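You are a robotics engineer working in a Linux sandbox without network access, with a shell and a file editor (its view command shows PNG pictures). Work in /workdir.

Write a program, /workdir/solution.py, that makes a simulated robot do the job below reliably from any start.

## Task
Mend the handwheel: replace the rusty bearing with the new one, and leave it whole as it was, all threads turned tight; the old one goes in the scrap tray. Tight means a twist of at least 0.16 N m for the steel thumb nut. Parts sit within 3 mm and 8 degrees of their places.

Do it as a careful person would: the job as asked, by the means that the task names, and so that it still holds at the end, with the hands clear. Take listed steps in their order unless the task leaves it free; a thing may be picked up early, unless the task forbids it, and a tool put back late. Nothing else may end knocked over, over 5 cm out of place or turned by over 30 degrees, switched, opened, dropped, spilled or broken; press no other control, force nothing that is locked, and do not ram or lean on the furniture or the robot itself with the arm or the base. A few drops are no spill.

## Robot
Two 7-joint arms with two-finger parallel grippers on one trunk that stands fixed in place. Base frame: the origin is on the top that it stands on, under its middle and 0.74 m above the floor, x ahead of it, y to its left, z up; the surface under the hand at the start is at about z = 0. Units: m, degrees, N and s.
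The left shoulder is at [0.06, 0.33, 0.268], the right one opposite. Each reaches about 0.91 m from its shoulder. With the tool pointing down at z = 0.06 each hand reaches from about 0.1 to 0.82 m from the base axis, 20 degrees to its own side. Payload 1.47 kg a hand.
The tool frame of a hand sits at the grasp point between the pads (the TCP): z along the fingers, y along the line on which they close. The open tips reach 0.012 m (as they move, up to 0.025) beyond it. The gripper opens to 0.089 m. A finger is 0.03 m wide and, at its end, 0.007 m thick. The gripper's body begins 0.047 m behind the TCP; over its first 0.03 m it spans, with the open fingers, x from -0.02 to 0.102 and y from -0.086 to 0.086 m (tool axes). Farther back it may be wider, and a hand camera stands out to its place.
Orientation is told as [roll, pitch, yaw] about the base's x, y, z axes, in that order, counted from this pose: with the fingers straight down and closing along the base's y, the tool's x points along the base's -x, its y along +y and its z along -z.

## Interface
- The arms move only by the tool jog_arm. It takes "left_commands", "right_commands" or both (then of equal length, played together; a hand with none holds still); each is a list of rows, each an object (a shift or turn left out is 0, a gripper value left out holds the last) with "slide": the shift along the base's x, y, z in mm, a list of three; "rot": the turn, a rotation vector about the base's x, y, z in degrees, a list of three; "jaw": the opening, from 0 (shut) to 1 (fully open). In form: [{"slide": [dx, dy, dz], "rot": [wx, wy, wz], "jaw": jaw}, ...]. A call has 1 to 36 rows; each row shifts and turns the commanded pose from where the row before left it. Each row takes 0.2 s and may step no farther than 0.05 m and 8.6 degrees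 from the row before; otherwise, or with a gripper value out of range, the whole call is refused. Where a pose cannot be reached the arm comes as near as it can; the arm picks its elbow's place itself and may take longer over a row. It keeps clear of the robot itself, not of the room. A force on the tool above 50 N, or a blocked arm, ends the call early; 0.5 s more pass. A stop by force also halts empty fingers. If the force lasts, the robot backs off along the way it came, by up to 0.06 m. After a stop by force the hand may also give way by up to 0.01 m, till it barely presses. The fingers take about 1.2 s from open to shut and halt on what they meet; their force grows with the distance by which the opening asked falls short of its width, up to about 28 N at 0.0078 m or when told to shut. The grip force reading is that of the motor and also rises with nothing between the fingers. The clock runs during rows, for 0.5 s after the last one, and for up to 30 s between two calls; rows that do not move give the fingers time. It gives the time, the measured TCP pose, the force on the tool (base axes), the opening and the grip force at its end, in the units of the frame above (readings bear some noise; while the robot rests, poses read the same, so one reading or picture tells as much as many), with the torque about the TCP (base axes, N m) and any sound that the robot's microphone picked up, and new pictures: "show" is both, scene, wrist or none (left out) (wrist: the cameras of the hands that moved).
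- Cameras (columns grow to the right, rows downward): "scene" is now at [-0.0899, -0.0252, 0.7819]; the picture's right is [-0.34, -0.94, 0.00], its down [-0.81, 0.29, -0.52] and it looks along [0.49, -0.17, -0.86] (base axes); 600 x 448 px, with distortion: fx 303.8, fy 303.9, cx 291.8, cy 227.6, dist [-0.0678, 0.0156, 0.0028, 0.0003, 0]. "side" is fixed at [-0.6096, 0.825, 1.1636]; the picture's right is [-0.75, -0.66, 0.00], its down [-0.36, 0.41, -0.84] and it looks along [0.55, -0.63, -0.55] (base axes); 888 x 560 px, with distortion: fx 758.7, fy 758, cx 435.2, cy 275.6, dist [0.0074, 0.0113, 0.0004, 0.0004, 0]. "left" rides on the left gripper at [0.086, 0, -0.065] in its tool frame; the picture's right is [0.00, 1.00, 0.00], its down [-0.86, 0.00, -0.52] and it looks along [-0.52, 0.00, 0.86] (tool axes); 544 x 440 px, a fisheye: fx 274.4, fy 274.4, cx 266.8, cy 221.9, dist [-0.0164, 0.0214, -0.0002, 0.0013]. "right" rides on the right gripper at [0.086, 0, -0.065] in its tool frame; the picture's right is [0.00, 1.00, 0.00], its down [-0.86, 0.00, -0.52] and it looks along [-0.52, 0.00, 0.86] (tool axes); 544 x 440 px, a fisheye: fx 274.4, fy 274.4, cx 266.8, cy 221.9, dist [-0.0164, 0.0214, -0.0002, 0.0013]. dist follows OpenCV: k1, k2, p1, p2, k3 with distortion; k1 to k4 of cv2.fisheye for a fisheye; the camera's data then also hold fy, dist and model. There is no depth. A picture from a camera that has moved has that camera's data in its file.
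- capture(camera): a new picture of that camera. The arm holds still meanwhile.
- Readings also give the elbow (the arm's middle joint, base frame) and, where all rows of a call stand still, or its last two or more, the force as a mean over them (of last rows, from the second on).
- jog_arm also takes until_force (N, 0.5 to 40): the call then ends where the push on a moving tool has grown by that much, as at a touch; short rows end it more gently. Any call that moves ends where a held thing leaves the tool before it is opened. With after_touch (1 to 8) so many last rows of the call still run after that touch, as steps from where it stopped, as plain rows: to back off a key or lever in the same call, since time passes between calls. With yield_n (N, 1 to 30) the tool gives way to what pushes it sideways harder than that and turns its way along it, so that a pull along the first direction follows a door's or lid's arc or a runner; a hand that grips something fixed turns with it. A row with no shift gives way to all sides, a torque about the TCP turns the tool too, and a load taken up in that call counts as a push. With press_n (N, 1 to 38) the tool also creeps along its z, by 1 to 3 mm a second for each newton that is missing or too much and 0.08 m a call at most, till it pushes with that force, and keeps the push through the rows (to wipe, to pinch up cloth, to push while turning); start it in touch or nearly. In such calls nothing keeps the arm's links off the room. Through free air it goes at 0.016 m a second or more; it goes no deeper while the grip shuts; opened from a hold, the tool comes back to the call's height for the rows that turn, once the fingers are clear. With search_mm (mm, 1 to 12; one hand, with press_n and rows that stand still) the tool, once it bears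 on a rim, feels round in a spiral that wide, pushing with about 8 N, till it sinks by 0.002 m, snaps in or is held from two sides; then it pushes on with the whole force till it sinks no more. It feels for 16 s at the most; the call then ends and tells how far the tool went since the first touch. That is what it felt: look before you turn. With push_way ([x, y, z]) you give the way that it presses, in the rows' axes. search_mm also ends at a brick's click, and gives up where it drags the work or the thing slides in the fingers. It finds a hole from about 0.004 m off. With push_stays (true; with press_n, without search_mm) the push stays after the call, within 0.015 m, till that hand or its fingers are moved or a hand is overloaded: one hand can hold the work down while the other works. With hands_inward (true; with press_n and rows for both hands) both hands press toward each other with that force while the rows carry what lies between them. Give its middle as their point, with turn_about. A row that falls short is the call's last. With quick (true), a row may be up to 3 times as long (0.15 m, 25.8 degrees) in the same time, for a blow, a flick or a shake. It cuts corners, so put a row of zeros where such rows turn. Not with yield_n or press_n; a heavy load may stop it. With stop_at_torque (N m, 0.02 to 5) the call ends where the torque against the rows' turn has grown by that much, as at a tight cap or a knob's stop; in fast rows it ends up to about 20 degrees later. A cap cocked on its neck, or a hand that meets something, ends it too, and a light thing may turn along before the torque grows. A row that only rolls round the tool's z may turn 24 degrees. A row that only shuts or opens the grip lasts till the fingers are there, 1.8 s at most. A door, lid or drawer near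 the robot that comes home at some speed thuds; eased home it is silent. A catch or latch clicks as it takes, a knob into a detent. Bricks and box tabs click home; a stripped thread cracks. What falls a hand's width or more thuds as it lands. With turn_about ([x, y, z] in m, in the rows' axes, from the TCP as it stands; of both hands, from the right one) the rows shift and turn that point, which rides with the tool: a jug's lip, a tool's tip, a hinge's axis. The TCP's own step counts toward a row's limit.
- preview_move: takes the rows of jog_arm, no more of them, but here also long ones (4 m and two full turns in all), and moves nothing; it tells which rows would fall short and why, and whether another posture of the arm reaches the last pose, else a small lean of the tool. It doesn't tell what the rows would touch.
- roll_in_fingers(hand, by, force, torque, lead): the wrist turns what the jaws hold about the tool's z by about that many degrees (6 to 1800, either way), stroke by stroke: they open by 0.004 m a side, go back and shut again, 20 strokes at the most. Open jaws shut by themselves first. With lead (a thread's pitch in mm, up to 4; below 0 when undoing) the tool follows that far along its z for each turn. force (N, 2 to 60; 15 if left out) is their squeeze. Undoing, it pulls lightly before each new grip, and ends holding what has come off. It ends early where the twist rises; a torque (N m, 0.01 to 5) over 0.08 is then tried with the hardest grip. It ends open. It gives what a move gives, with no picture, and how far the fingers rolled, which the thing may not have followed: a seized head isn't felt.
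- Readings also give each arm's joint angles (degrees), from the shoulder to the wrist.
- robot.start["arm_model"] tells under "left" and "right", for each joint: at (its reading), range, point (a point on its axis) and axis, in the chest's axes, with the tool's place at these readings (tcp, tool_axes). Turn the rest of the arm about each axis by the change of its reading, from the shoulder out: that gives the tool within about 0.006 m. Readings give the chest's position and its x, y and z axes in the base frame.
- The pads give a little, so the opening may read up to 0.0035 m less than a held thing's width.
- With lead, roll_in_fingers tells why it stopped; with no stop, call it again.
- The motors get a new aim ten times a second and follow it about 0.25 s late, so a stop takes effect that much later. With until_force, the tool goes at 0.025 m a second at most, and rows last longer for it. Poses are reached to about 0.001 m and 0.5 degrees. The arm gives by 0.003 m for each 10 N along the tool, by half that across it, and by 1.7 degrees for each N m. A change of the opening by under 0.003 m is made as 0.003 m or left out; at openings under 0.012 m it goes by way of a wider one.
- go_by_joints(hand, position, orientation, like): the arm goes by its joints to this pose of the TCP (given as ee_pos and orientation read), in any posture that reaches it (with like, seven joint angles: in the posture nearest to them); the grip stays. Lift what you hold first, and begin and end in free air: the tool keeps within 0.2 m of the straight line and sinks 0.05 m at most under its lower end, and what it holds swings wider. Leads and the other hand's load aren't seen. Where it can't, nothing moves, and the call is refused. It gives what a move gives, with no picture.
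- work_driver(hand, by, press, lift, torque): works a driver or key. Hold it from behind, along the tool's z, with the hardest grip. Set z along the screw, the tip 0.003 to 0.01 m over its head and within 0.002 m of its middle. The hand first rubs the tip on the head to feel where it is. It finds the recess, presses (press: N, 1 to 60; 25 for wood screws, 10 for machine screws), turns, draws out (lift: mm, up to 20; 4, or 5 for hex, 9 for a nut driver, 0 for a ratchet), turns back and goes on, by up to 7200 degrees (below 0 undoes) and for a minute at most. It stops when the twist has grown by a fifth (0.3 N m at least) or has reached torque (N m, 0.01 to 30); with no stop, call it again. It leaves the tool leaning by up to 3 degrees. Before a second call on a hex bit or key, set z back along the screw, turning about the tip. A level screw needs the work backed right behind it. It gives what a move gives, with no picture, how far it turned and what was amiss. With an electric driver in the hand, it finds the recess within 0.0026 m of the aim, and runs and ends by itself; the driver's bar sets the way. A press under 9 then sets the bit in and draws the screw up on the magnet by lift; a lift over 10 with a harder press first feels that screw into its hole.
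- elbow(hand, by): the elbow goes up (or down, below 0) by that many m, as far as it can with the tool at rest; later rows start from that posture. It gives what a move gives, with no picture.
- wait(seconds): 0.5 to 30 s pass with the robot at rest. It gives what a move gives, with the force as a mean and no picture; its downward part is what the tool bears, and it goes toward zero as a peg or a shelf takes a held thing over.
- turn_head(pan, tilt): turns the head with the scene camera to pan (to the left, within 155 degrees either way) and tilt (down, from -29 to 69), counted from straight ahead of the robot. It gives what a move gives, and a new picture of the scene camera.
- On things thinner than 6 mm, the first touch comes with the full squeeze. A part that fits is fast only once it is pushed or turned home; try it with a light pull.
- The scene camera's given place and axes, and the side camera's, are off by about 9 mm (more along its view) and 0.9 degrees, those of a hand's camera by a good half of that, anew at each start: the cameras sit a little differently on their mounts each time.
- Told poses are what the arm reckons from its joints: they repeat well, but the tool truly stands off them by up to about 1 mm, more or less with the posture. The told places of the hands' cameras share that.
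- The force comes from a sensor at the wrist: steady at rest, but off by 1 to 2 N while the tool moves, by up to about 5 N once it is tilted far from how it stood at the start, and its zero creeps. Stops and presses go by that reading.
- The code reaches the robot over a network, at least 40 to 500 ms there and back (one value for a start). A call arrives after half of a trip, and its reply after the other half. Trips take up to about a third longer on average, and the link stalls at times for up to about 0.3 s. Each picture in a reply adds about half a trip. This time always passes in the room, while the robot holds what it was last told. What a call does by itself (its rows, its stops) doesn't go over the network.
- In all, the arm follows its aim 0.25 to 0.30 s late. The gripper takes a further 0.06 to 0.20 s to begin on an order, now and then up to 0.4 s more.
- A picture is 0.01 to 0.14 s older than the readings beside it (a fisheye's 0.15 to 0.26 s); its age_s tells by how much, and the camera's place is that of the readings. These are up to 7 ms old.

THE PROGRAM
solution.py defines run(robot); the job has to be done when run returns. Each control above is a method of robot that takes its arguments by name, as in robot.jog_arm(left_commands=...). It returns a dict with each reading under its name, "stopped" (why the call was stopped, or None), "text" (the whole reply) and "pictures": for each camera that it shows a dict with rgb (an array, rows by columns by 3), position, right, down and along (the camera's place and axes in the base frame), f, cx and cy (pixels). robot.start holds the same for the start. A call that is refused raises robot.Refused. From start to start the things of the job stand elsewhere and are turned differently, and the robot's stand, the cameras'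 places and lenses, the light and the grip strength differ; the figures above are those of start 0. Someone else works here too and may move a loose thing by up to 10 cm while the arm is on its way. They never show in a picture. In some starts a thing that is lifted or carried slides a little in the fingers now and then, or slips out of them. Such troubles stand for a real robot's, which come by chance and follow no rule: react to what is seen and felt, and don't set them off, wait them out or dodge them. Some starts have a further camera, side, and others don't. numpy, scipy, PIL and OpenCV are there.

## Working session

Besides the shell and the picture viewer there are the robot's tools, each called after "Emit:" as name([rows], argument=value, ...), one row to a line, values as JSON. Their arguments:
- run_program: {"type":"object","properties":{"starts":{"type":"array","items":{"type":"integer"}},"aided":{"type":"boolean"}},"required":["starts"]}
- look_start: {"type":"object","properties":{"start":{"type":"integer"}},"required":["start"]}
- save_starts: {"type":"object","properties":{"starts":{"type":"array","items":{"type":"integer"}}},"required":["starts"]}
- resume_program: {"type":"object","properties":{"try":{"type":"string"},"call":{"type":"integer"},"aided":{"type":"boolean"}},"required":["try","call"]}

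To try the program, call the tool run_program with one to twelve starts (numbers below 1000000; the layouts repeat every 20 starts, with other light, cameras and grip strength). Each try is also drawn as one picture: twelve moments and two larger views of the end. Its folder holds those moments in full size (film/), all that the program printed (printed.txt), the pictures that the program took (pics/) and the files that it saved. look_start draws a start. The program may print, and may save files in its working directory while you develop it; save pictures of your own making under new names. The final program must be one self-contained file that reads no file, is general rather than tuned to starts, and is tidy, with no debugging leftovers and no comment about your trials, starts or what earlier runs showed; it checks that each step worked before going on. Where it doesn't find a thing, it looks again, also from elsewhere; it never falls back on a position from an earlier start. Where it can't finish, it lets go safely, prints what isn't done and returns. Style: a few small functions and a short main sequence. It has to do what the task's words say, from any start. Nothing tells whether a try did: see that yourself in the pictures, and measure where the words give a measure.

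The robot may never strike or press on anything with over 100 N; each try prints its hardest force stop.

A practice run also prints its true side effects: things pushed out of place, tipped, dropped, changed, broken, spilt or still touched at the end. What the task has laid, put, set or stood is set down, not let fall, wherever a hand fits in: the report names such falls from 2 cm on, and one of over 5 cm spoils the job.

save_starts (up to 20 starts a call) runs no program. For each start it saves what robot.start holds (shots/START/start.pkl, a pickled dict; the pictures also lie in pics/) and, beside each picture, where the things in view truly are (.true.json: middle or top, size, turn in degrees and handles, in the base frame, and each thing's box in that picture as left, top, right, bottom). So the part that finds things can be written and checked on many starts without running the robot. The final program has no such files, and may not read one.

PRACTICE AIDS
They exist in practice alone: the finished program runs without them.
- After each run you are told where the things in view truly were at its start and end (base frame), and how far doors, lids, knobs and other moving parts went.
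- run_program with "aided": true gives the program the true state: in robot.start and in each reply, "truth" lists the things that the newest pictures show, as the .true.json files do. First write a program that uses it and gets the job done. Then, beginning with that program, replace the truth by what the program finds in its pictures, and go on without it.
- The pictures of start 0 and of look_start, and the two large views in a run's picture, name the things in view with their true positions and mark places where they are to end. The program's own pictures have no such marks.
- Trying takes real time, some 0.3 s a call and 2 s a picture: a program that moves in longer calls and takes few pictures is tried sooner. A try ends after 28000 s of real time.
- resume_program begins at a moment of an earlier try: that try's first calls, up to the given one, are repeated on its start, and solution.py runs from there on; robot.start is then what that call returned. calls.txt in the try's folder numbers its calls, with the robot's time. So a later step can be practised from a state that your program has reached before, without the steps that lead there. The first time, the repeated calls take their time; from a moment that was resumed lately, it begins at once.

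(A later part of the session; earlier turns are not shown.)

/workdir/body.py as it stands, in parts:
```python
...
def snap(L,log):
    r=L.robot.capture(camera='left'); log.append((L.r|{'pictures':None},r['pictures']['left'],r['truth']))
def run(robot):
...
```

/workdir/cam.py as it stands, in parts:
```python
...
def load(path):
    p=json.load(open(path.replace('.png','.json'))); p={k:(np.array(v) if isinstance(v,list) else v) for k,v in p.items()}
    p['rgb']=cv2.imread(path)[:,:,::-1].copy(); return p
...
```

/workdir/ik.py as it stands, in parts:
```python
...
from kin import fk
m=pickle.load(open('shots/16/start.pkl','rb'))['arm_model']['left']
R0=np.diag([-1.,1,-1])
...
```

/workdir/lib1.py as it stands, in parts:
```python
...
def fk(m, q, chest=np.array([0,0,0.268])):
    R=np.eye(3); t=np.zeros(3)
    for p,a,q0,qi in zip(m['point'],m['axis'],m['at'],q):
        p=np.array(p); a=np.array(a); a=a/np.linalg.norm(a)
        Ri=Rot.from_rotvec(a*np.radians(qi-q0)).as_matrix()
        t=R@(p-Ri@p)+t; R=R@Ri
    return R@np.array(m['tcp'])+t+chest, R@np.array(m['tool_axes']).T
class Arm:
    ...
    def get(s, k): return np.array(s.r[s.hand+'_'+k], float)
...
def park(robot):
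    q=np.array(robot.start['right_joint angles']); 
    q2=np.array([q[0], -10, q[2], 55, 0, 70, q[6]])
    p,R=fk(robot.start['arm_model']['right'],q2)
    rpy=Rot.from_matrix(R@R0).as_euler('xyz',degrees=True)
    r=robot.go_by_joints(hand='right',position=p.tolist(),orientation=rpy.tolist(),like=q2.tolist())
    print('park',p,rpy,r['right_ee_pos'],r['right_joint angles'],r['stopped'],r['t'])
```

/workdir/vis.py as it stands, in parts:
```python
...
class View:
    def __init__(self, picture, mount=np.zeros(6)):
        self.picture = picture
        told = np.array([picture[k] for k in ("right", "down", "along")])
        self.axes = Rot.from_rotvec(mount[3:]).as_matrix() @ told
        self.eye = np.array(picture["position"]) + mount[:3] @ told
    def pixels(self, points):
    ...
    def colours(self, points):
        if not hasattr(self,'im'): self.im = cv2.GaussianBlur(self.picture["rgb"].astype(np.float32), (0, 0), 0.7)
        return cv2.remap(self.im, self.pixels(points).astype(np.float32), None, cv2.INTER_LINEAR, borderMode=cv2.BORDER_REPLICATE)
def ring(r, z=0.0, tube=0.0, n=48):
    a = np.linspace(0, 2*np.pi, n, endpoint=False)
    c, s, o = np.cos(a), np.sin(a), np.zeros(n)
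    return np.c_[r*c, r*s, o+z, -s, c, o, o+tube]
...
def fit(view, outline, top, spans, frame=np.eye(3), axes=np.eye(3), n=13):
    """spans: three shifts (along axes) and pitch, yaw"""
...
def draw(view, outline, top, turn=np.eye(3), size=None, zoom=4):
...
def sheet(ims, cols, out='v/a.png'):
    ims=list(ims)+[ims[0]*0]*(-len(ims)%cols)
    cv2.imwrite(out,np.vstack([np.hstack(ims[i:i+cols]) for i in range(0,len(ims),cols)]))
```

```bash
cd /workdir && cat > t4.py <<'EOF'
from vis import *
from cam import load
import glob
np.set_printoptions(precision=2,suppress=True)
def lc(c):
    L=np.log(c+6); return np.stack([L[...,0]-L[...,1],L[...,2]-L[...,1],L[...,1]],-1)
def table(v,S):
    X=np.stack(np.meshgrid(np.linspace(-.25,.25,60),np.linspace(-.25,.25,60),[0]),-1).reshape(60,60,3)+S
    C=lc(v.colours(X)).reshape(-1,3); return np.median(C[C[:,0]<np.percentile(C[:,0],30)],0)
def stat(v,S,name,P,r,rh):
    top,b,q=fit(v,np.vstack([ring(r),ring(rh,n=16)]),np.array(P,float),[0.008,0.008,0,0,0],n=17)
    pts=np.stack([top+ring(rh+(r-rh)*k)[:,:3] for k in (.3,.5,.7)]); C=lc(v.colours(pts)).reshape(-1,3)-table(v,S)
    print(name,'q %.2f'%q,np.median(C,0),np.percentile(C,10,axis=0),np.percentile(C,90,axis=0)); return draw(v,np.vstack([ring(r),ring(rh,n=16)]),top)
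ims=[]; S=np.array([.282,.07,0])
for f in ('261','286','310'):
    v=View(load(f'runs/009_start16/pics/{f}_left.png'))
    ims+=[stat(v,S,'nut',[.342,.21,.0175],.0159,.0046),stat(v,S,'washer',[.342,.281,.005],.015,.0047),stat(v,S,'new',[.228,-.106,.014],.021,.0078)]
v=View(load(f'runs/009_start16/pics/261_left.png'))
ims+=[stat(v,S,'dial',[.363,-.03,.02],.029,.0078),stat(v,S,'collar',[.402,.159,.012],.015,.0078),stat(v,S,'rusty',[.282,.07,.064],.021,.0078),stat(v,S,'wheel',[.238,.218,.017],.07,.0545)]
for s,P,Tr in ((3,[0.267,0.02,.014],[0.171, -0.125,0.004]),(5,[0.297, -0.096,.014],[0.402, -0.22,.004]),(12,[0.037, -0.175,.014],[0.302, -0.17,.004])):
    log,sc,S=pickle.load(open(f'runs/010_start{s}/log.pkl','rb')); m=pickle.load(open(f'runs/010_start{s}/mount2.pkl','rb'))
    for i in (1,2,3,4,5): ims.append(stat(View(log[i][1],m),S,'new',P,.021,.0078))
    v=View(log[1][1],m); stat(v,S,'tray',Tr,.035,.005); stat(v,S,'wheel',S+[0,0,.1128],.07,.0545)
    v=View(sc); stat(v,S,'wheel scene',S+[0,0,.1128],.07,.0545)
sheet(ims,7)
EOF
python t4.py
```

```text
nut q 12.38 [0.21 0.16 0.81] [0.21 0.16 0.78] [0.21 0.16 0.85]
washer q 11.11 [ 0.4  -0.68  0.68] [ 0.39 -0.73  0.66] [ 0.4  -0.63  0.71]
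new q 9.91 [0.2  0.13 0.47] [0.2  0.13 0.45] [0.21 0.14 0.49]
nut q 11.84 [0.21 0.16 0.63] [0.2  0.15 0.61] [0.21 0.16 0.67]
washer q 11.78 [ 0.4  -0.7   0.63] [ 0.39 -0.74  0.6 ] [ 0.4  -0.65  0.66]
new q 9.87 [0.2  0.13 0.42] [0.2  0.13 0.4 ] [0.2  0.14 0.44]
nut q 11.65 [0.21 0.15 0.64] [0.2  0.15 0.62] [0.21 0.16 0.68]
washer q 11.64 [ 0.4  -0.7   0.65] [ 0.39 -0.74  0.62] [ 0.4  -0.65  0.68]
new q 9.53 [0.2  0.13 0.43] [0.2  0.13 0.41] [0.21 0.14 0.44]
dial q 9.51 [0.21 0.15 0.76] [0.21 0.14 0.73] [0.21 0.15 0.79]
collar q 5.40 [ 0.2   0.2  -0.23] [ 0.18  0.18 -0.32] [ 0.21  0.21 -0.06]
rusty q 4.00 [ 0.8  -0.33 -0.64] [ 0.22 -0.42 -0.9 ] [ 0.82  0.07 -0.39]
wheel q 3.84 [ 0.76  0.07 -0.37] [ 0.29  0.04 -1.24] [ 0.85  0.1  -0.19]
new q 13.79 [0.18 0.14 0.93] [0.17 0.14 0.91] [0.18 0.15 0.96]
new q 6.54 [0.29 0.12 0.42] [ 0.19  0.03 -0.33] [0.86 0.13 0.57]
new q 13.21 [0.19 0.15 0.85] [0.19 0.14 0.81] [0.19 0.15 0.88]
new q 11.70 [0.19 0.14 0.69] [0.19 0.14 0.64] [0.2  0.15 0.73]
new q 5.95 [ 0.76  0.09 -0.09] [ 0.2   0.05 -0.32] [0.86 0.13 0.54]
tray q 3.07 [ 0.44 -0.88  0.26] [ 0.43 -0.95  0.06] [ 0.44 -0.79  0.31]
wheel q 4.94 [ 0.74  0.06 -0.32] [ 0.2   0.01 -0.73] [ 0.84  0.08 -0.06]
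wheel scene q 6.06 [ 0.78  0.06 -0.16] [ 0.73  0.03 -0.29] [ 0.83  0.08 -0.06]
new q 10.85 [0.21 0.16 0.73] [0.2  0.15 0.64] [0.22 0.17 0.8 ]
new q 7.50 [0.22 0.13 0.52] [ 0.21  0.05 -0.34] [0.9  0.15 0.56]
new q 9.76 [0.21 0.15 0.69] [0.2  0.13 0.38] [0.34 0.16 0.72]
new q 11.08 [0.21 0.17 0.71] [0.21 0.16 0.65] [0.22 0.18 0.79]
new q 5.18 [ 0.64  0.09 -0.15] [ 0.23  0.04 -0.44] [0.9  0.14 0.47]
tray q 3.00 [ 0.48 -1.08  0.23] [ 0.47 -1.18  0.09] [ 0.49 -0.97  0.33]
wheel q 4.65 [ 0.81  0.06 -0.27] [ 0.73  0.   -0.64] [ 0.89  0.09 -0.05]
wheel scene q 5.66 [ 0.81  0.06 -0.21] [ 0.76  0.04 -0.31] [ 0.85  0.08 -0.09]
new q 13.16 [0.19 0.15 0.79] [0.18 0.15 0.74] [0.19 0.15 0.84]
new q 10.27 [0.2  0.14 0.48] [0.2  0.13 0.47] [0.2  0.14 0.49]
new q 1.43 [ 0.    0.01 -0.09] [-0.01  0.   -0.16] [ 0.01  0.01 -0.03]
new q 10.77 [0.2  0.13 0.55] [0.19 0.13 0.52] [0.2  0.14 0.57]
new q 9.53 [0.19 0.13 0.5 ] [0.19 0.12 0.48] [0.2  0.13 0.51]
tray q 3.11 [ 0.46 -1.01  0.15] [ 0.45 -1.05 -0.07] [ 0.46 -0.92  0.23]
wheel q 5.70 [ 0.78  0.06 -0.24] [ 0.71  0.02 -0.64] [ 0.85  0.08 -0.07]
wheel scene q 5.98 [ 0.8   0.06 -0.19] [ 0.75  0.04 -0.36] [ 0.83  0.08 -0.07]
```

View /workdir/v/a.png

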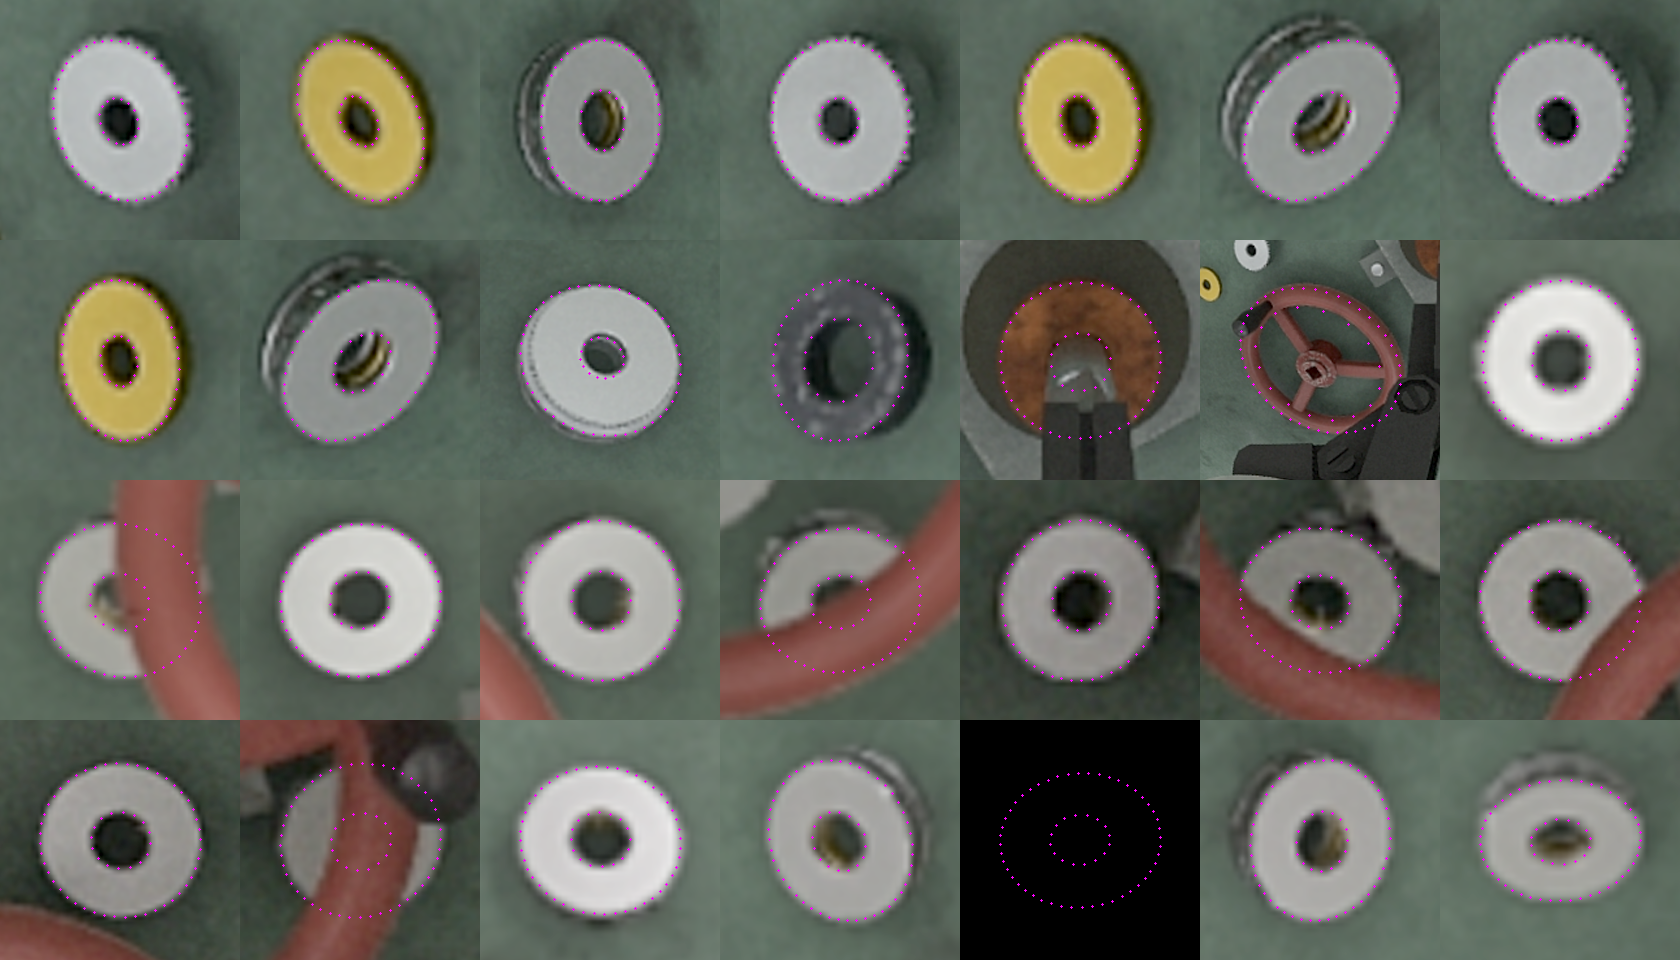

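```bash
cd /workdir && cat > main.py <<'EOF'
"""Mend the handwheel: strip the spindle, scrap the rusty bearing and build it up again on the new one.

The left arm does the work by its wrist camera, with the right arm raised out of its way.
Lengths are in m, angles in degrees and places in the base frame.
"""
from dataclasses import dataclass

import cv2
import numpy as np
from scipy.optimize import least_squares
from scipy.spatial.transform import Rotation

UP = np.array([0.0, 0.0, 1.0])
SHOULDER = np.array([0.06, 0.33, 0.268])
TRAVEL = 0.21      # height of the hand at which a carried part clears the handwheel
OVERHEAD = 0.31    # height of the hand at which it clears everything on the bench
STUD_TOP = 0.138
LEAD = 0.00125     # of the nut's thread
STROKE = 220       # turn of the wrist for each grip on the nut
TIGHT = 0.25       # N m, safely over the 0.16 asked for
LOOKOUTS = np.array([[0.30, 0.0], [0.30, -0.12], [0.34, 0.20], [0.20, -0.14], [0.38, 0.06]])
CELL = 0.0025
GRID = np.mgrid[-0.12:0.68:CELL, -0.55:0.55:CELL, 0:1][..., 0].transpose(1, 2, 0)


class Trouble(Exception):
    """A step did not work out."""


class Slipped(Trouble):
    """A part is not in the fingers as it should be."""


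# ---------------------------------------------------------------- the things on the bench

def ring(radius, z=0.0, tube=0.0, n=48):
    """Outline of a circle: rows of point, tangent and the signed radius of a tube round it."""
    angle = np.linspace(0, 2 * np.pi, n, endpoint=False)
    c, s, zero = np.cos(angle), np.sin(angle), np.zeros(n)
    return np.c_[radius * c, radius * s, zero + z, -s, c, zero, zero + tube]


def line(start, end, tube=0.0, n=10):
    return np.c_[np.linspace(start, end, n), np.tile(np.subtract(end, start), (n, 1)), np.full(n, tube)]


def wheel_outline():
    spokes = [heading(turn)[:, 0] for turn in (0, 120, 240)]
    return np.vstack([piece for side in (1, -1) for piece in (
        ring(0.0622, tube=side * 0.0078),
        line([0.0622, 0, 0.03], [0.0622, 0, 0.044], side * 0.007),
        *(line(0.024 * way, 0.05 * way, side * 0.006, 6) for way in spokes))])


def tray_outline():
    corners = np.array([[1, 1, 0], [-1, 1, 0], [-1, -1, 0], [1, -1, 0]]) * [0.055, 0.045, 0]
    return np.vstack([line(a, b, n=20)[2:-2] for a, b in zip(corners, np.roll(corners, 1, axis=0))])


@dataclass(eq=False)
class Thing:
    name: str
    colour: tuple                # against the table: logs of red/green, blue/green and brightness
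    face: tuple                  # inner and outer radius of its top face (the wheel: of its rim)
    radius: float
    height: float                # of that face over its foot
    seat: float = 0.0            # height of that face on the spindle
    depth: float = 0.0           # how far below that face the finger tips take it
    lean: float = 0.0            # of the hand, so that the palm stays off the spindle
    keyed: bool = False          # whether it has to go back turned as it was
    outline: np.ndarray = None   # given for things that are not round
    top: np.ndarray = None       # where the middle of that face was last known to be
    turn: float = 0.0
    first_turn: float = 0.0
    mounted: bool = False

    def __post_init__(self):
        self.round = self.outline is None
        self.width = 2 * self.radius if self.round else 0.012
        self.off_middle = 0.0 if self.round else 0.035    # the wheel is held by the crank's spoke
        if self.round:
            self.outline = np.vstack([ring(self.face[1]), ring(self.face[0], n=20)])


def make_things():
    steel = (0.2, 0.15, 0.7)
    return (
        Thing("nut", steel, (0.0046, 0.0159), 0.016, 0.0175, 0.145, 0.0105),
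        Thing("washer", (0.4, -0.7, 0.65), (0.0047, 0.015), 0.015, 0.005, 0.127, 0.004),
        Thing("wheel", (0.79, 0.06, -0.25), (0.056, 0.068), 0.07, 0.0168, 0.1128, 0.012, keyed=True,
              outline=wheel_outline()),
        Thing("dial", steel, (0.0078, 0.0265), 0.029, 0.02, 0.096, 0.016, keyed=True),
        Thing("collar", (0.2, 0.2, -0.25), (0.0078, 0.015), 0.015, 0.012, 0.076, 0.0075),
        Thing("rusty bearing", (0.8, -0.33, -0.5), (0.0078, 0.021), 0.021, 0.014, 0.064, 0.0065, 30),
        Thing("new bearing", steel, (0.0078, 0.021), 0.021, 0.014, 0.064, 0.0065, 30),
        Thing("tray", (0.46, -1.0, 0.15), (0.0, 0.042), 0.068, 0.024, outline=tray_outline()))


# ---------------------------------------------------------------- seeing

def unit(v):
    return v / np.linalg.norm(v, axis=-1, keepdims=True)


def log_colour(rgb):
    r, g, b = np.moveaxis(np.log(rgb + 6), -1, 0)
    return np.stack([r - g, b - g, g], axis=-1)


def project(picture, mount, points):
    """Pixels of points in a fisheye picture; mount corrects the camera's place, axes and focal length."""
    told = np.array([picture[key] for key in ("right", "down", "along")])
    local = ((points - picture["position"]) @ told.T - mount[:3]) @ Rotation.from_rotvec(mount[3:6]).as_matrix()
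    r = np.hypot(local[..., 0], local[..., 1]) + 1e-9
    angle = np.arctan2(r, local[..., 2])
    scale = (1 + mount[6]) * angle / r * np.polyval([*picture["dist"][::-1], 1], angle ** 2)
    return local[..., :2] * scale[..., None] * [picture["f"], picture["fy"]] + [picture["cx"], picture["cy"]]


class View:
    """A picture of the wrist camera."""

    def __init__(self, picture, mount):
        self.picture, self.mount = picture, mount
        self.eye = picture["position"] + mount[:3] @ [picture[key] for key in ("right", "down", "along")]
        self.rgb = cv2.GaussianBlur(picture["rgb"].astype(np.float32), (0, 0), 0.7)
        lit = log_colour(self.rgb[self.rgb[..., 1] > 25])
        tint = lit[:, :2].max(axis=1)
        self.table = np.median(lit[tint <= np.percentile(tint, 25)], axis=0)

    def colours(self, points):
        pixels = project(self.picture, self.mount, points).astype(np.float32)
        return cv2.remap(self.rgb, pixels, None, cv2.INTER_LINEAR)

    def likeness(self, colour, points):
        """How well the points show this colour, from 0 to 1."""
        slack = [*(0.09 + 0.25 * np.abs(colour[:2])), 0.6]
        off = (log_colour(self.colours(points)) - self.table - colour) / slack
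        return np.exp(-np.square(off).sum(axis=-1) ** 2)

    def contrast(self, outline, tops, frames, pixels):
        """Mean strength of the edges along an outline, for each of several poses."""
        points = tops[:, None] + outline[:, :3] @ frames.transpose(0, 2, 1)
        rays = points - self.eye
        across = unit(np.cross(outline[:, 3:6] @ frames.transpose(0, 2, 1), rays))
        step = pixels * np.linalg.norm(rays, axis=-1, keepdims=True) / self.picture["f"]
        a, b = (self.colours(points + across * (outline[:, 6:] + side * step)) for side in (1, -1))
        return np.sqrt(np.linalg.norm(a - b, axis=-1)).mean(axis=1)

    def fit(self, thing, top, frame, spans, axes=np.eye(3), n=11):
        """Lay a thing's outline on the picture, within spans of three shifts, a pitch and a turn."""
        steps = [np.linspace(-span, span, n if span else 1) for span in spans]
        grid, best = np.stack(np.meshgrid(*steps), axis=-1).reshape(-1, 5), np.zeros(5)
        coarse = 1.5 * spans[0] / n * self.picture["f"] / np.linalg.norm(top - self.eye)
        for zoom in 0.4 ** np.arange(4):
            tries = best + zoom * grid
            frames = frame @ Rotation.from_euler("YZ", tries[:, 3:], degrees=True).as_matrix()
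            scores = self.contrast(thing.outline, top + tries[:, :3] @ axes, frames, max(1, zoom * coarse))
            best = tries[scores.argmax()]
        return top + best[:3] @ axes, best[3], best[4]

    def match(self, thing, top):
        """How well a level thing at this place explains the colours there."""
        face = np.stack([top + ring(r)[:, :3] for r in np.linspace(*thing.face, 6)[1:-1]])
        beside = top + ring(thing.radius + 0.004)[None, :, :3]
        return self.likeness(thing.colour, face).mean() - self.likeness(thing.colour, beside).mean()

    def locate(self, thing, top, turn):
        """Place and turn of a thing that lies close to the given ones, or None."""
        top, _, more = self.fit(thing, top, heading(turn), (0.008, 0.008, 0, 0, 0 if thing.round else 8), n=15)
        return (top, turn + more) if self.match(thing, top) > 0.5 else None

    def find(self, thing, z):
        """Place and turn of a thing anywhere in the picture with its face at this height, or None."""
        r = np.hypot(*np.mgrid[-32:33, -32:33]) * CELL
        face, beside = (thing.face[0] < r) & (r < thing.face[1]), abs(r - thing.radius - 0.004) < CELL
        score = cv2.filter2D(self.likeness(thing.colour, GRID + z * UP), -1, face / face.sum() - beside / beside.sum())
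        top, turn = GRID.reshape(-1, 3)[score.argmax()] + z * UP, thing.turn
        if not thing.round:
            top = self.fit(thing, top, np.eye(3), (0.006, 0.006, 0, 0, 0))[0] if thing.keyed else top
            turn = self.fit(thing, top, np.eye(3), (0, 0, 0, 0, 180), n=121)[2]
        return self.locate(thing, top, turn)


def calibrate(views, wheel, nut):
    """The camera's mount and the spindle's place, from views of the handwheel all round."""
    marks = []
    for view in views:
        rim = view.fit(wheel, wheel.top, heading(wheel.turn), (0.014, 0.014, 0.01, 0, 0))[0]
        head = view.fit(nut, rim + (nut.seat - wheel.seat) * UP, np.eye(3), (0.003, 0.003, 0, 0, 0))[0]
        for thing, top in (wheel, rim), (nut, head):
            points = ring(thing.face[1], n=8)[:, :3] if thing is wheel else np.zeros((4, 3))
            marks.append((view.picture, points + thing.seat * UP, project(view.picture, view.mount, top + points)))

    def misfit(x):
        off = [project(picture, x[:7], points + [*x[7:], 0]) - seen for picture, points, seen in marks]
        return np.r_[np.concatenate(off).ravel(), x[:7] / [0.004, 0.004, 0.004, 0.01, 0.01, 0.01, 0.01]]

    result = least_squares(misfit, np.r_[views[0].mount, wheel.top[:2]], x_scale=0.001, loss="soft_l1")
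    return result.x[:7], np.r_[result.x[7:], 0], np.median(abs(result.fun))


# ---------------------------------------------------------------- moving

def heading(yaw):
    return Rotation.from_euler("z", yaw, degrees=True).as_matrix()


def attitude(yaw, lean):
    """Axes of the tool; a lean raises its camera."""
    return Rotation.from_euler("yz", [lean, yaw], degrees=True).as_matrix() * [-1, 1, -1]


def outward(place):
    """The yaw at which the wrist is in the middle of its range, with the hand at this place."""
    return 180 + np.degrees(np.arctan2(place[..., 1] - SHOULDER[1], place[..., 0] - SHOULDER[0]))


def nearest_turn(yaw, to):
    return to + (yaw - to + 180) % 360 - 180


def tip_reach(gap):
    return np.interp(gap, [0, 0.03, 0.042, 0.058, 0.07, 0.089], [0.025, 0.0247, 0.0237, 0.0213, 0.0184, 0.012])


def rise(by):
    return {"slide": [0, 0, float(1000 * by)]}


def jaws(gap):
    return {"jaw": min(gap / 0.089, 1.0)}


def roll(by, step=22):
    n = int(np.ceil(abs(by) / step))
    return [{"rot": [0, 0, float(by / n)]}] * n


def raise_right_arm(robot):
    """Stand the right arm up over its shoulder, where its elbow is off the wall."""
    model = robot.start["arm_model"]["right"]
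    joints = list(robot.start["right_joint angles"])
    joints[1], joints[3:6] = -10, (55, 0, 70)
    place, axes = np.array(model["tcp"]), np.array(model["tool_axes"])
    for point, axis, at, joint in reversed(list(zip(model["point"], model["axis"], model["at"], joints))):
        turn = Rotation.from_rotvec(np.multiply(axis, joint - at), degrees=True)
        place, axes = turn.apply(place - point) + point, turn.apply(axes)
    angles = Rotation.from_matrix(axes.T * [-1, 1, -1]).as_euler("xyz", degrees=True)
    reply = robot.go_by_joints(hand="right", position=(place + SHOULDER[2] * UP).tolist(),
                               orientation=angles.tolist(), like=joints)
    if reply["stopped"]:
        raise Trouble(f"the right arm did not get out of the way: {reply['stopped']}")


@dataclass
class Grip:
    """How a part sits in the hand."""
    part: Thing
    point: np.ndarray    # the middle of its top face, in the tool's axes
    lean: float          # the hand's lean at which it is level
    twist: float = 0.0   # its turn less the hand's yaw

    @classmethod
    def planned(cls, part):
        from_tips = np.array([-part.off_middle, 0, part.depth]) @ attitude(0, part.lean)
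        return cls(part, tip_reach(part.width) * UP + from_tips, part.lean)

    def hand_for(self, top, yaw):
        return top - attitude(yaw, self.lean) @ self.point


class Hand:
    """The left hand: its readings, its moves and its camera."""

    def __init__(self, robot):
        self.robot, self.mount, self.grip = robot, np.zeros(7), None
        self.read(robot.start)

    def read(self, reply):
        self.joints = reply["left_joint angles"]
        self.place = np.array(reply["left_ee_pos"])
        self.tilt, self.lean, yaw = reply["left_orientation"]
        self.yaw = nearest_turn(yaw, 180 + self.joints[6] - self.joints[0] - self.joints[2])
        self.axes = Rotation.from_euler("xyz", reply["left_orientation"], degrees=True).as_matrix() * [-1, 1, -1]
        self.gap, self.torque = reply["left_finger_gap"], reply["left_moment"][2]
        if self.grip and self.gap < self.grip.part.width - 0.005:
            part, self.grip = self.grip.part, None
            raise Slipped(f"the {part.name} slipped out of the fingers")
        return reply["stopped"]

    def jog(self, rows, **options):
        """Play rows; tells whether something stopped them."""
        return any(self.read(self.robot.jog_arm(left_commands=rows[i:i + 36], **options))
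                   for i in range(0, len(rows), 36))

    def rows_to(self, place, yaw, lean, step=0.03):
        shift, start, end = place - self.place, [self.tilt, self.lean, self.yaw], [0, lean, yaw]
        n = int(max(np.linalg.norm(shift) / step, np.linalg.norm(np.subtract(end, start)) / 8)) + 1
        way = Rotation.from_euler("xyz", np.linspace(start, end, n + 1), degrees=True)
        turns = (way[1:] * way[:-1].inv()).as_rotvec(degrees=True)
        return [{"slide": (1000 * shift / n).tolist(), "rot": turn.tolist()} for turn in turns]

    def move(self, place, yaw, lean):
        """Go through free air."""
        for _ in range(2):
            stopped = self.jog(self.rows_to(place, yaw, lean) + [{}])
            if not stopped and np.linalg.norm(self.place - place) < 0.004 and abs(self.yaw - yaw) < 3:
                return
        raise Trouble(f"the hand did not get to {place.round(3)}")

    def travel(self, place, yaw, lean, z=TRAVEL):
        """Rise to a safe height, go over a place and bring the elbow up again if it has swung out."""
        if self.place[2] < z - 0.005:
            self.move(np.r_[self.place[:2], z], self.yaw, self.lean)
        self.move(np.r_[place[:2], max(z, self.place[2])], yaw, lean)
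        if abs(self.joints[2]) > 30:
            self.read(self.robot.elbow(hand="left", by=0.2))

    def feel(self, place, force, step=0.003):
        """Go slowly, keeping the hand's attitude; tells whether it touched something first."""
        n = int(np.linalg.norm(place - self.place) / step) + 1
        return self.jog([{"slide": (1000 * (place - self.place) / n).tolist()}] * n, until_force=force)

    def can_reach(self, place, yaw, lean):
        rows = self.rows_to(np.r_[place[:2], TRAVEL], yaw, lean, 0.05)[:35] + [rise(place[2] - TRAVEL)]
        return "every row is in reach" in self.robot.preview_move(left_commands=rows)["text"]

    def look(self):
        return View(self.robot.capture(camera="left")["pictures"]["left"], self.mount)

    def hold(self, part):
        """Shut the fingers on a part and note how it sits in them."""
        self.jog([jaws(0)])
        if abs(self.gap - part.width) > 0.003:
            raise Slipped(f"the fingers missed the {part.name}")
        self.grip = Grip(part, (part.top - self.place) @ self.axes * [1, 0, 1], self.lean, part.turn - self.yaw)

    def held_top(self):
        return self.place + self.axes @ self.grip.point

    def check_grip(self):
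        """See how the part sits in the fingers now, as it may have slid."""
        view, grip, top = self.look(), self.grip, self.held_top()
        ray, side = unit(top - view.eye), self.axes[:, 1]
        top, pitch, _ = view.fit(grip.part, top, self.axes @ attitude(0, grip.lean).T, (0.006, 0.0008, 0.007, 10, 0),
                                 np.array([np.cross(ray, side), side, ray]), n=9)
        grip.point, grip.lean = (top - self.place) @ self.axes * [1, 0, 1], grip.lean - pitch
        return view

    def let_go(self):
        """Open the fingers, note where the part lies and rise off it."""
        part = self.grip.part
        part.top, part.turn, self.grip = self.held_top(), self.yaw + self.grip.twist, None
        self.jog([jaws(part.width + 0.012)])
        self.move(np.r_[self.place[:2], TRAVEL], self.yaw, self.lean)


# ---------------------------------------------------------------- room on the bench

def disc(middle, radius):
    return np.linalg.norm(GRID[..., :2] - middle[:2], axis=-1) < radius


def fixed_heights(views, axis, loose):
    """Heights of all that stays put: what hides the table is taken to rise like a leaning leaflet."""
    hidden = np.all([view.likeness((0, 0, 0), GRID) < 0.2 for view in views], axis=0)
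    hidden = cv2.medianBlur(hidden.astype(np.uint8), 5).astype(bool)
    for thing in loose:
        hidden &= ~disc(thing.top, thing.radius + 0.006)
    stand = hidden & disc(axis, 0.1)
    run = (hidden & ~stand).astype(float)
    for i in range(1, len(run)):
        run[i] *= run[i - 1] + 1
    heights = np.where(run > 0, 0.03 + 2.8 * CELL * run, 0.015 * stand)
    return np.max([heights, 0.11 * disc([0.04, 0], 0.045), 0.4 * disc([-0.01, 0], 0.05)], axis=0)


def hand_points(gap):
    """Points on the outside of the open hand, in the tool's axes."""
    layers = [(0.008, gap / 2 + 0.007, tip_reach(gap)), (0.015, gap / 2 + 0.013, 0), (0.015, gap / 2 + 0.03, -0.025),
              (0.02, gap / 2 + 0.042, -0.047)]
    fingers = [(i * x, j * y, z) for x, y, z in layers for i in (-1, 0, 1) for j in (-1, 1)]
    camera = [(x, y, z) for x in (0.04, 0.07, 0.102) for y in (-0.025, 0.025) for z in (-0.047, -0.08)]
    return np.vstack([fingers, camera, *(ring(0.05, z, n=12)[:, :3] for z in (-0.08, -0.12, -0.17, -0.22))])


def room(heights, points):
    """Level distance from each point to the nearest thing that reaches up to it."""
    levels = np.stack([cv2.distanceTransform((heights <= z).astype(np.uint8), cv2.DIST_L2, 5)
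                       for z in np.arange(0, 0.3, 0.01)])
    cells = np.clip((points - GRID[0, 0] + [CELL / 2, CELL / 2, -0.003]) / [CELL, CELL, 0.01],
                    0, [*np.subtract(heights.shape, 1), len(levels) - 1]).astype(int)
    return CELL * levels[cells[..., 2], cells[..., 0], cells[..., 1]]


# ---------------------------------------------------------------- the job

class Job:
    def __init__(self, robot):
        self.hand = Hand(robot)
        self.things = make_things()
        self.nut, self.washer, self.wheel, self.dial, self.collar, self.rusty, self.new, self.tray = self.things
        self.axis = self.fixed = None

    def search(self, thing, z=None, views=()):
        """Find a thing in the given views, else from one lookout after another."""
        last = LOOKOUTS[0] if thing.top is None else thing.top[:2]
        for source in [*views, *sorted(LOOKOUTS, key=lambda place: np.linalg.norm(place - last))]:
            if not isinstance(source, View):
                self.hand.travel(source, outward(source) - 90, 25, OVERHEAD)
                source = self.hand.look()
            found = source.find(thing, z or thing.height)
            if found:
                thing.top, thing.turn = found
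                return
        raise Trouble(f"the {thing.name} is nowhere to be seen")

    def survey(self):
        """Find the handwheel, calibrate the camera on it and map the bench."""
        hand, wheel, pictures = self.hand, self.wheel, []
        hand.jog([jaws(0.089)])
        self.search(wheel, wheel.seat)
        for z, swing in (OVERHEAD, -120), (OVERHEAD, -40), (OVERHEAD, 40), (OVERHEAD, 120), (0.2, 110), (0.2, 0), (0.2, -110):
            hand.move(np.r_[wheel.top[:2], z], outward(wheel.top) + swing, 0)
            pictures.append(hand.look().picture)
        for _ in range(2):
            hand.mount, self.axis, misfit = calibrate([View(p, hand.mount) for p in pictures], wheel, self.nut)
            for part in self.things[:6]:
                part.top, part.mounted = self.axis + part.seat * UP, True
        views = [View(picture, hand.mount) for picture in pictures]
        found = views[-2].locate(wheel, wheel.top, wheel.turn)
        if misfit > 1.5 or not found:
            raise Trouble("the views of the handwheel do not agree")
        wheel.turn = wheel.first_turn = found[1]
        self.search(self.tray, views=views[:4])
        self.search(self.new, views=views[:4])
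        self.fixed = fixed_heights(views, self.axis, (self.tray, self.new))

    def heights(self, but, on_spindle):
        """Heights of what is in the way of the hand."""
        discs = [] if on_spindle else [(self.axis, 0.032, 0.05), (self.axis, 0.009, STUD_TOP)]
        for thing in self.things:
            if thing not in but and not (on_spindle and thing.mounted and thing.round):
                discs.append((thing.top, thing.radius, thing.top[2] + (0.008 if thing is self.wheel else 0)))
                if thing is self.wheel:
                    discs.append((thing.top + heading(thing.turn) @ [0.0622, 0, 0], 0.01, thing.top[2] + 0.052))
        return np.max([self.fixed] + [z * disc(middle, radius) for middle, radius, z in discs], axis=0)

    def plan(self, grip, tops, but=(), yaws=None, on_spindle=False):
        """Of these places for a part's top, the one and the yaw with most room that the arm reaches easily."""
        part, tops = grip.part, np.reshape(tops, (-1, 3))
        if yaws is None:
            options = [(top, outward(top) + swing) for top in tops for swing in range(-105, 106, 15)]
        else:
            options = [(top, nearest_turn(yaw, outward(top))) for top in tops for yaw in yaws]
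        tops, yaws = (np.array(column) for column in zip(*options))
        axes = np.array([attitude(yaw, grip.lean) for yaw in yaws])
        places = tops - axes @ grip.point
        points = places[:, None] + hand_points(part.width + 0.014) @ axes.transpose(0, 2, 1)
        if len(options) > 20:
            foot = np.vstack([ring(part.radius * share, -part.height, n=20)[:, :3] for share in (0.3, 0.65, 1)])
            points = np.hstack([points, tops[:, None] + foot])
        free = room(self.heights((part, *but), on_spindle), points).min(axis=1)
        wrists = places - 0.247 * axes[..., 2] - SHOULDER
        near, far = np.linalg.norm(wrists, axis=1), np.linalg.norm(wrists + (TRAVEL - places[:, 2:]) * UP, axis=1)
        swings = np.radians(yaws - outward(places))
        strain = (0.1 * np.maximum(0.33 - near, 0) + np.maximum(0.25 - near, 0) + np.maximum(far - 0.66, 0)
                  + 0.001 * abs(swings) + 0.0004 * grip.lean * np.maximum(np.cos(swings), 0)
                  + 0.04 * np.linalg.norm(tops - self.axis, axis=1))
        for i in np.argsort(strain - np.minimum(free, 0.03))[:12]:
            if free[i] > 0 and self.hand.can_reach(places[i], yaws[i], grip.lean):
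                return tops[i], yaws[i]
        raise Trouble(f"the hand finds no room for the {part.name}")

    def clear_of_stud(self, part):
        return self.axis + (STUD_TOP + 0.012 + part.height) * UP

    def hover(self, grip, thing):
        """Come over a loose thing and see it from close by, following it if it has been moved."""
        hand = self.hand
        for _ in range(6):
            lies_in = (self.tray,) if np.linalg.norm(thing.top - self.tray.top) < 0.04 else ()
            keyed = [thing.turn] if thing is self.wheel else None
            yaw = self.plan(grip, thing.top, lies_in, keyed)[1]
            hand.travel(grip.hand_for(thing.top, yaw), yaw, grip.lean)
            for lift in TRAVEL - hand.place[2], 0.04:
                if lift == 0.04:
                    hand.move(grip.hand_for(thing.top, yaw) + lift * UP, yaw, grip.lean)
                view = hand.look()
                found = view.locate(thing, thing.top, thing.turn)
                if not found:
                    self.search(thing, views=[view])
                    break
                thing.top, thing.turn = found
                yaw = nearest_turn(thing.turn, yaw) if keyed else yaw
            else:
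                return yaw
        raise Trouble(f"the {thing.name} is not where it seems to be")

    def reach(self, part, yaw=None):
        """Bring the open fingers round a part."""
        hand, grip = self.hand, Grip.planned(part)
        hand.jog([jaws(part.width + 0.016)])
        if part.mounted:
            keyed = [yaw] if yaw is not None else [part.turn] if part is self.wheel else None
            yaw = self.plan(grip, part.top, yaws=keyed, on_spindle=True)[1]
            hand.travel(grip.hand_for(part.top, yaw), yaw, grip.lean)
            hand.move(grip.hand_for(self.clear_of_stud(part) + part.depth * UP, yaw), yaw, grip.lean)
        else:
            yaw = self.hover(grip, part)
        place = grip.hand_for(part.top, yaw)
        if not part.mounted:
            hand.move(place + (part.depth + 0.012) * UP, yaw, grip.lean)
        hand.feel(place + 0.006 * UP, 5, 0.005) or hand.feel(place, 4)
        if hand.place[2] > place[2] + 0.003:
            hand.move(np.r_[hand.place[:2], TRAVEL], yaw, grip.lean)
            raise Slipped(f"the fingers did not get round the {part.name}")

    def lift(self, part):
        """Lift the held part, feeling its way if it is on the spindle."""
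        hand = self.hand
        if part.mounted:
            clear = self.clear_of_stud(part)
            if all(hand.feel(hand.place + clear - hand.held_top(), 12, 0.005) for _ in range(5)):
                raise Trouble(f"the {part.name} sticks on the spindle")
            part.mounted = False
        hand.move(np.r_[hand.place[:2], TRAVEL], hand.yaw, hand.lean)

    def pick(self, part):
        self.reach(part)
        self.hand.hold(part)
        self.lift(part)

    def lower_onto(self, top, yaw):
        """Lower the held part till it rests; tells whether it did so with its top at this place."""
        hand = self.hand
        hand.move(hand.grip.hand_for(top + 0.03 * UP, yaw), yaw, hand.grip.lean)
        touched = hand.feel(hand.grip.hand_for(top - 0.005 * UP, yaw), 3, 0.002)
        return touched and hand.held_top()[2] < top[2] + 0.005

    def park(self, part):
        """Set the held part down on a free bit of the table."""
        hand = self.hand
        spots = GRID[::8, ::8][disc(self.axis, 0.32)[::8, ::8] & (GRID[::8, ::8, 0] > 0.1)] + part.height * UP
        for _ in range(3):
            top, yaw = self.plan(hand.grip, spots)
            hand.travel(hand.grip.hand_for(top, yaw), yaw, hand.grip.lean)
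            hand.check_grip()
            if self.lower_onto(top, yaw):
                hand.let_go()
                part.top[2] = part.height
                return
            self.fixed[disc(top, part.radius + 0.02)] += 0.03
        raise Trouble(f"the {part.name} finds no rest on the table")

    def scrap(self, part):
        """Set the held part down in the tray."""
        hand, tray = self.hand, self.tray
        for _ in range(3):
            yaw = self.hover(hand.grip, tray)
            hand.check_grip()
            if self.lower_onto(np.r_[tray.top[:2], 0.004 + part.height], yaw):
                return hand.let_go()
        raise Trouble(f"the {part.name} does not go into the tray")

    def thread_over(self, part, top, yaw, force):
        """Slide the held part down the spindle till its top is at this place."""
        hand = self.hand
        hand.travel(hand.grip.hand_for(top, yaw), yaw, hand.grip.lean)
        for _ in range(3):
            hand.check_grip()
            hand.move(hand.grip.hand_for(self.clear_of_stud(part), yaw), yaw, hand.grip.lean)
            hand.check_grip()
            hand.move(hand.grip.hand_for(self.clear_of_stud(part) - 0.006 * UP, yaw), yaw, hand.grip.lean)
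            part.mounted = True
            for _ in range(4):
                hand.feel(hand.place + top - 0.005 * UP - hand.held_top(), force)
                if hand.held_top()[2] < top[2] + 0.004:
                    return
                hand.jog([{}] * 3, press_n=8, search_mm=4, push_way=[0, 0, -1])
            self.lift(part)
        raise Trouble(f"the {part.name} does not go onto the spindle")

    def mount(self, part):
        """Put the held part on its seat."""
        hand, top = self.hand, self.axis + part.seat * UP
        keyed = [part.first_turn - hand.grip.twist] if part.keyed else None
        self.thread_over(part, top, self.plan(hand.grip, top, yaws=keyed, on_spindle=True)[1], 7)
        hand.let_go()
        part.top = top

    def nut_is_threaded(self):
        """Try the held nut with a light pull."""
        hand, before = self.hand, self.hand.place[2]
        hand.jog([rise(0.003), {}])
        if hand.place[2] > before + 0.001:
            return False
        hand.jog([rise(-0.003)])
        return True

    def unscrew(self, nut):
        hand, lead = self.hand, LEAD * STROKE / 360
        self.reach(nut, outward(self.axis) - STROKE / 2)
        for _ in range(20):
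            nut.top = hand.place + hand.axes @ Grip.planned(nut).point
            hand.hold(nut)
            hand.jog([rise(lead)] + roll(STROKE))
            if not self.nut_is_threaded():
                return self.lift(nut)
            hand.grip = None
            hand.jog([jaws(nut.width + 0.012)] + roll(-STROKE))
        raise Trouble("the nut does not come off")

    def start_nut(self, nut):
        """Put the held nut on the stud and turn it till its thread has caught."""
        hand, lead = self.hand, LEAD * STROKE / 360
        for _ in range(4):
            self.thread_over(nut, self.axis + (STUD_TOP - 0.003 + nut.height) * UP, outward(self.axis) + STROKE / 2, 3)
            hand.jog([rise(-0.0015)] + roll(-STROKE, 15) + [rise(0.0015 - lead)], stop_at_torque=0.1)
            if self.nut_is_threaded():
                return
            self.lift(nut)
        raise Trouble("the nut's thread does not catch")

    def tighten(self, nut):
        """Run the nut down, then turn it on in small steps till the wrist feels it tight."""
        hand, middle, seated = self.hand, outward(self.axis), False
        hand.grip = None
        for _ in range(20):
            hand.jog([jaws(nut.width + 0.012)] + roll(middle + (60 if seated else STROKE / 2) - hand.yaw) + [{}])
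            slack = hand.torque
            hand.jog([jaws(0)])
            if not seated:
                seated = hand.jog([rise(-LEAD * STROKE / 360)] + roll(-STROKE, 15), stop_at_torque=0.08)
                continue
            for _ in range(25):
                hand.jog(roll(-4) + [{}])
                if hand.torque - slack > TIGHT:
                    return hand.jog([jaws(nut.width + 0.012)])
            seated = False
        raise Trouble("the nut does not get tight")

    def carry(self, part, deliver, take=None):
        """Take a part and deliver it; if it gets away, find it and take it again."""
        for _ in range(5):
            try:
                (take if take and part.mounted else self.pick)(part)
                return deliver(part)
            except Slipped as trouble:
                print(trouble)
                self.hand.jog([jaws(part.width + 0.016)])
                self.recover(part)
        raise Trouble(f"the {part.name} keeps getting away")

    def recover(self, part):
        """Find a part that has got away: it is on the spindle or on the table."""
        hand, seat = self.hand, self.axis + part.seat * UP
        part.top = hand.place
        hand.travel(self.axis, outward(self.axis) - 90, 0)
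        found = hand.look().locate(part, seat, part.first_turn)
        part.mounted = bool(found)
        if found:
            part.top, part.turn = seat, found[1]
        else:
            self.search(part)

    def finish(self):
        """Leave whatever is held in a safe place and take the hand away."""
        hand = self.hand
        if hand.grip and not hand.grip.part.mounted:
            self.park(hand.grip.part)
        hand.grip = None
        hand.jog([jaws(hand.gap + 0.012)])
        hand.move(np.r_[hand.place[:2], OVERHEAD], hand.yaw, hand.lean)


def run(robot):
    job = Job(robot)
    stack = [job.washer, job.wheel, job.dial, job.collar]
    steps = [("raise the right arm", raise_right_arm, robot), ("survey the bench", job.survey),
             ("take off the nut", job.carry, job.nut, job.park, job.unscrew),
             *((f"take off the {part.name}", job.carry, part, job.park) for part in stack),
             ("scrap the rusty bearing", job.carry, job.rusty, job.scrap),
             *((f"put on the {part.name}", job.carry, part, job.mount) for part in [job.new, *stack[::-1]]),
             ("start the nut", job.carry, job.nut, job.start_nut), ("tighten the nut", job.tighten, job.nut)]
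    try:
        while steps:
            _, action, *arguments = steps[0]
            action(*arguments)
            steps.pop(0)
    except (Trouble, robot.Refused) as trouble:
        print(f"Stopped: {trouble}. Not done: {', '.join(step[0] for step in steps)}.")
    try:
        job.finish()
    except (Trouble, robot.Refused) as trouble:
        print(f"The hand could not be taken clear: {trouble}.")
EOF
cat > dev.py <<'EOF'


# ======== development hooks
import pickle, time, traceback
np.set_printoptions(precision=4, suppress=True, linewidth=250)
REC = []; TRUTH = [None]; NAMES = {'nut':'steel thumb nut','washer':'brass washer','wheel':'red handwheel','dial':'graduated dial','collar':'black collar','tray':'scrap tray'}
def _tru(name, truth=None):
    for t in (truth if truth is not None else TRUTH[0]) or []:
        if t['name'] == NAMES.get(name, name) and 'centre' in t: return t
def _ts(name, truth=None):
    t = _tru(name, truth); return 'TRUE %s yaw %s tilt %s z %s' % (t['centre'], t['yaw'], t['tilt'], t['foot_top_z']) if t else ''
class Spy:
    def __init__(s, robot): s.r = robot; s.start = robot.start; s.Refused = robot.Refused; s.n = 0
    def __getattr__(s, name):
        def call(**kw):
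            r = getattr(s.r, name)(**kw); s.n += 1
            if name == 'capture':
                TRUTH[0] = r.get('truth'); r['pictures']['left']['truth'] = r.get('truth'); r['pictures']['left']['n'] = s.n
            elif name == 'preview_move':
                if 'every row' not in r['text']: print('  #%d preview %s' % (s.n, r['text'][:300].replace('\n', ' ')))
            else:
                rows = kw.get('left_commands', []); opt = ' '.join('%s=%s' % (k, v) for k, v in kw.items() if k not in ('left_commands', 'push_way', 'position', 'orientation', 'like', 'hand'))
                extra = [l for l in r['text'].split('\n') if not l.startswith(('t:', 'left_', 'right_', 'chest', 'head', 'truth', 'left joints', 'right joints'))]
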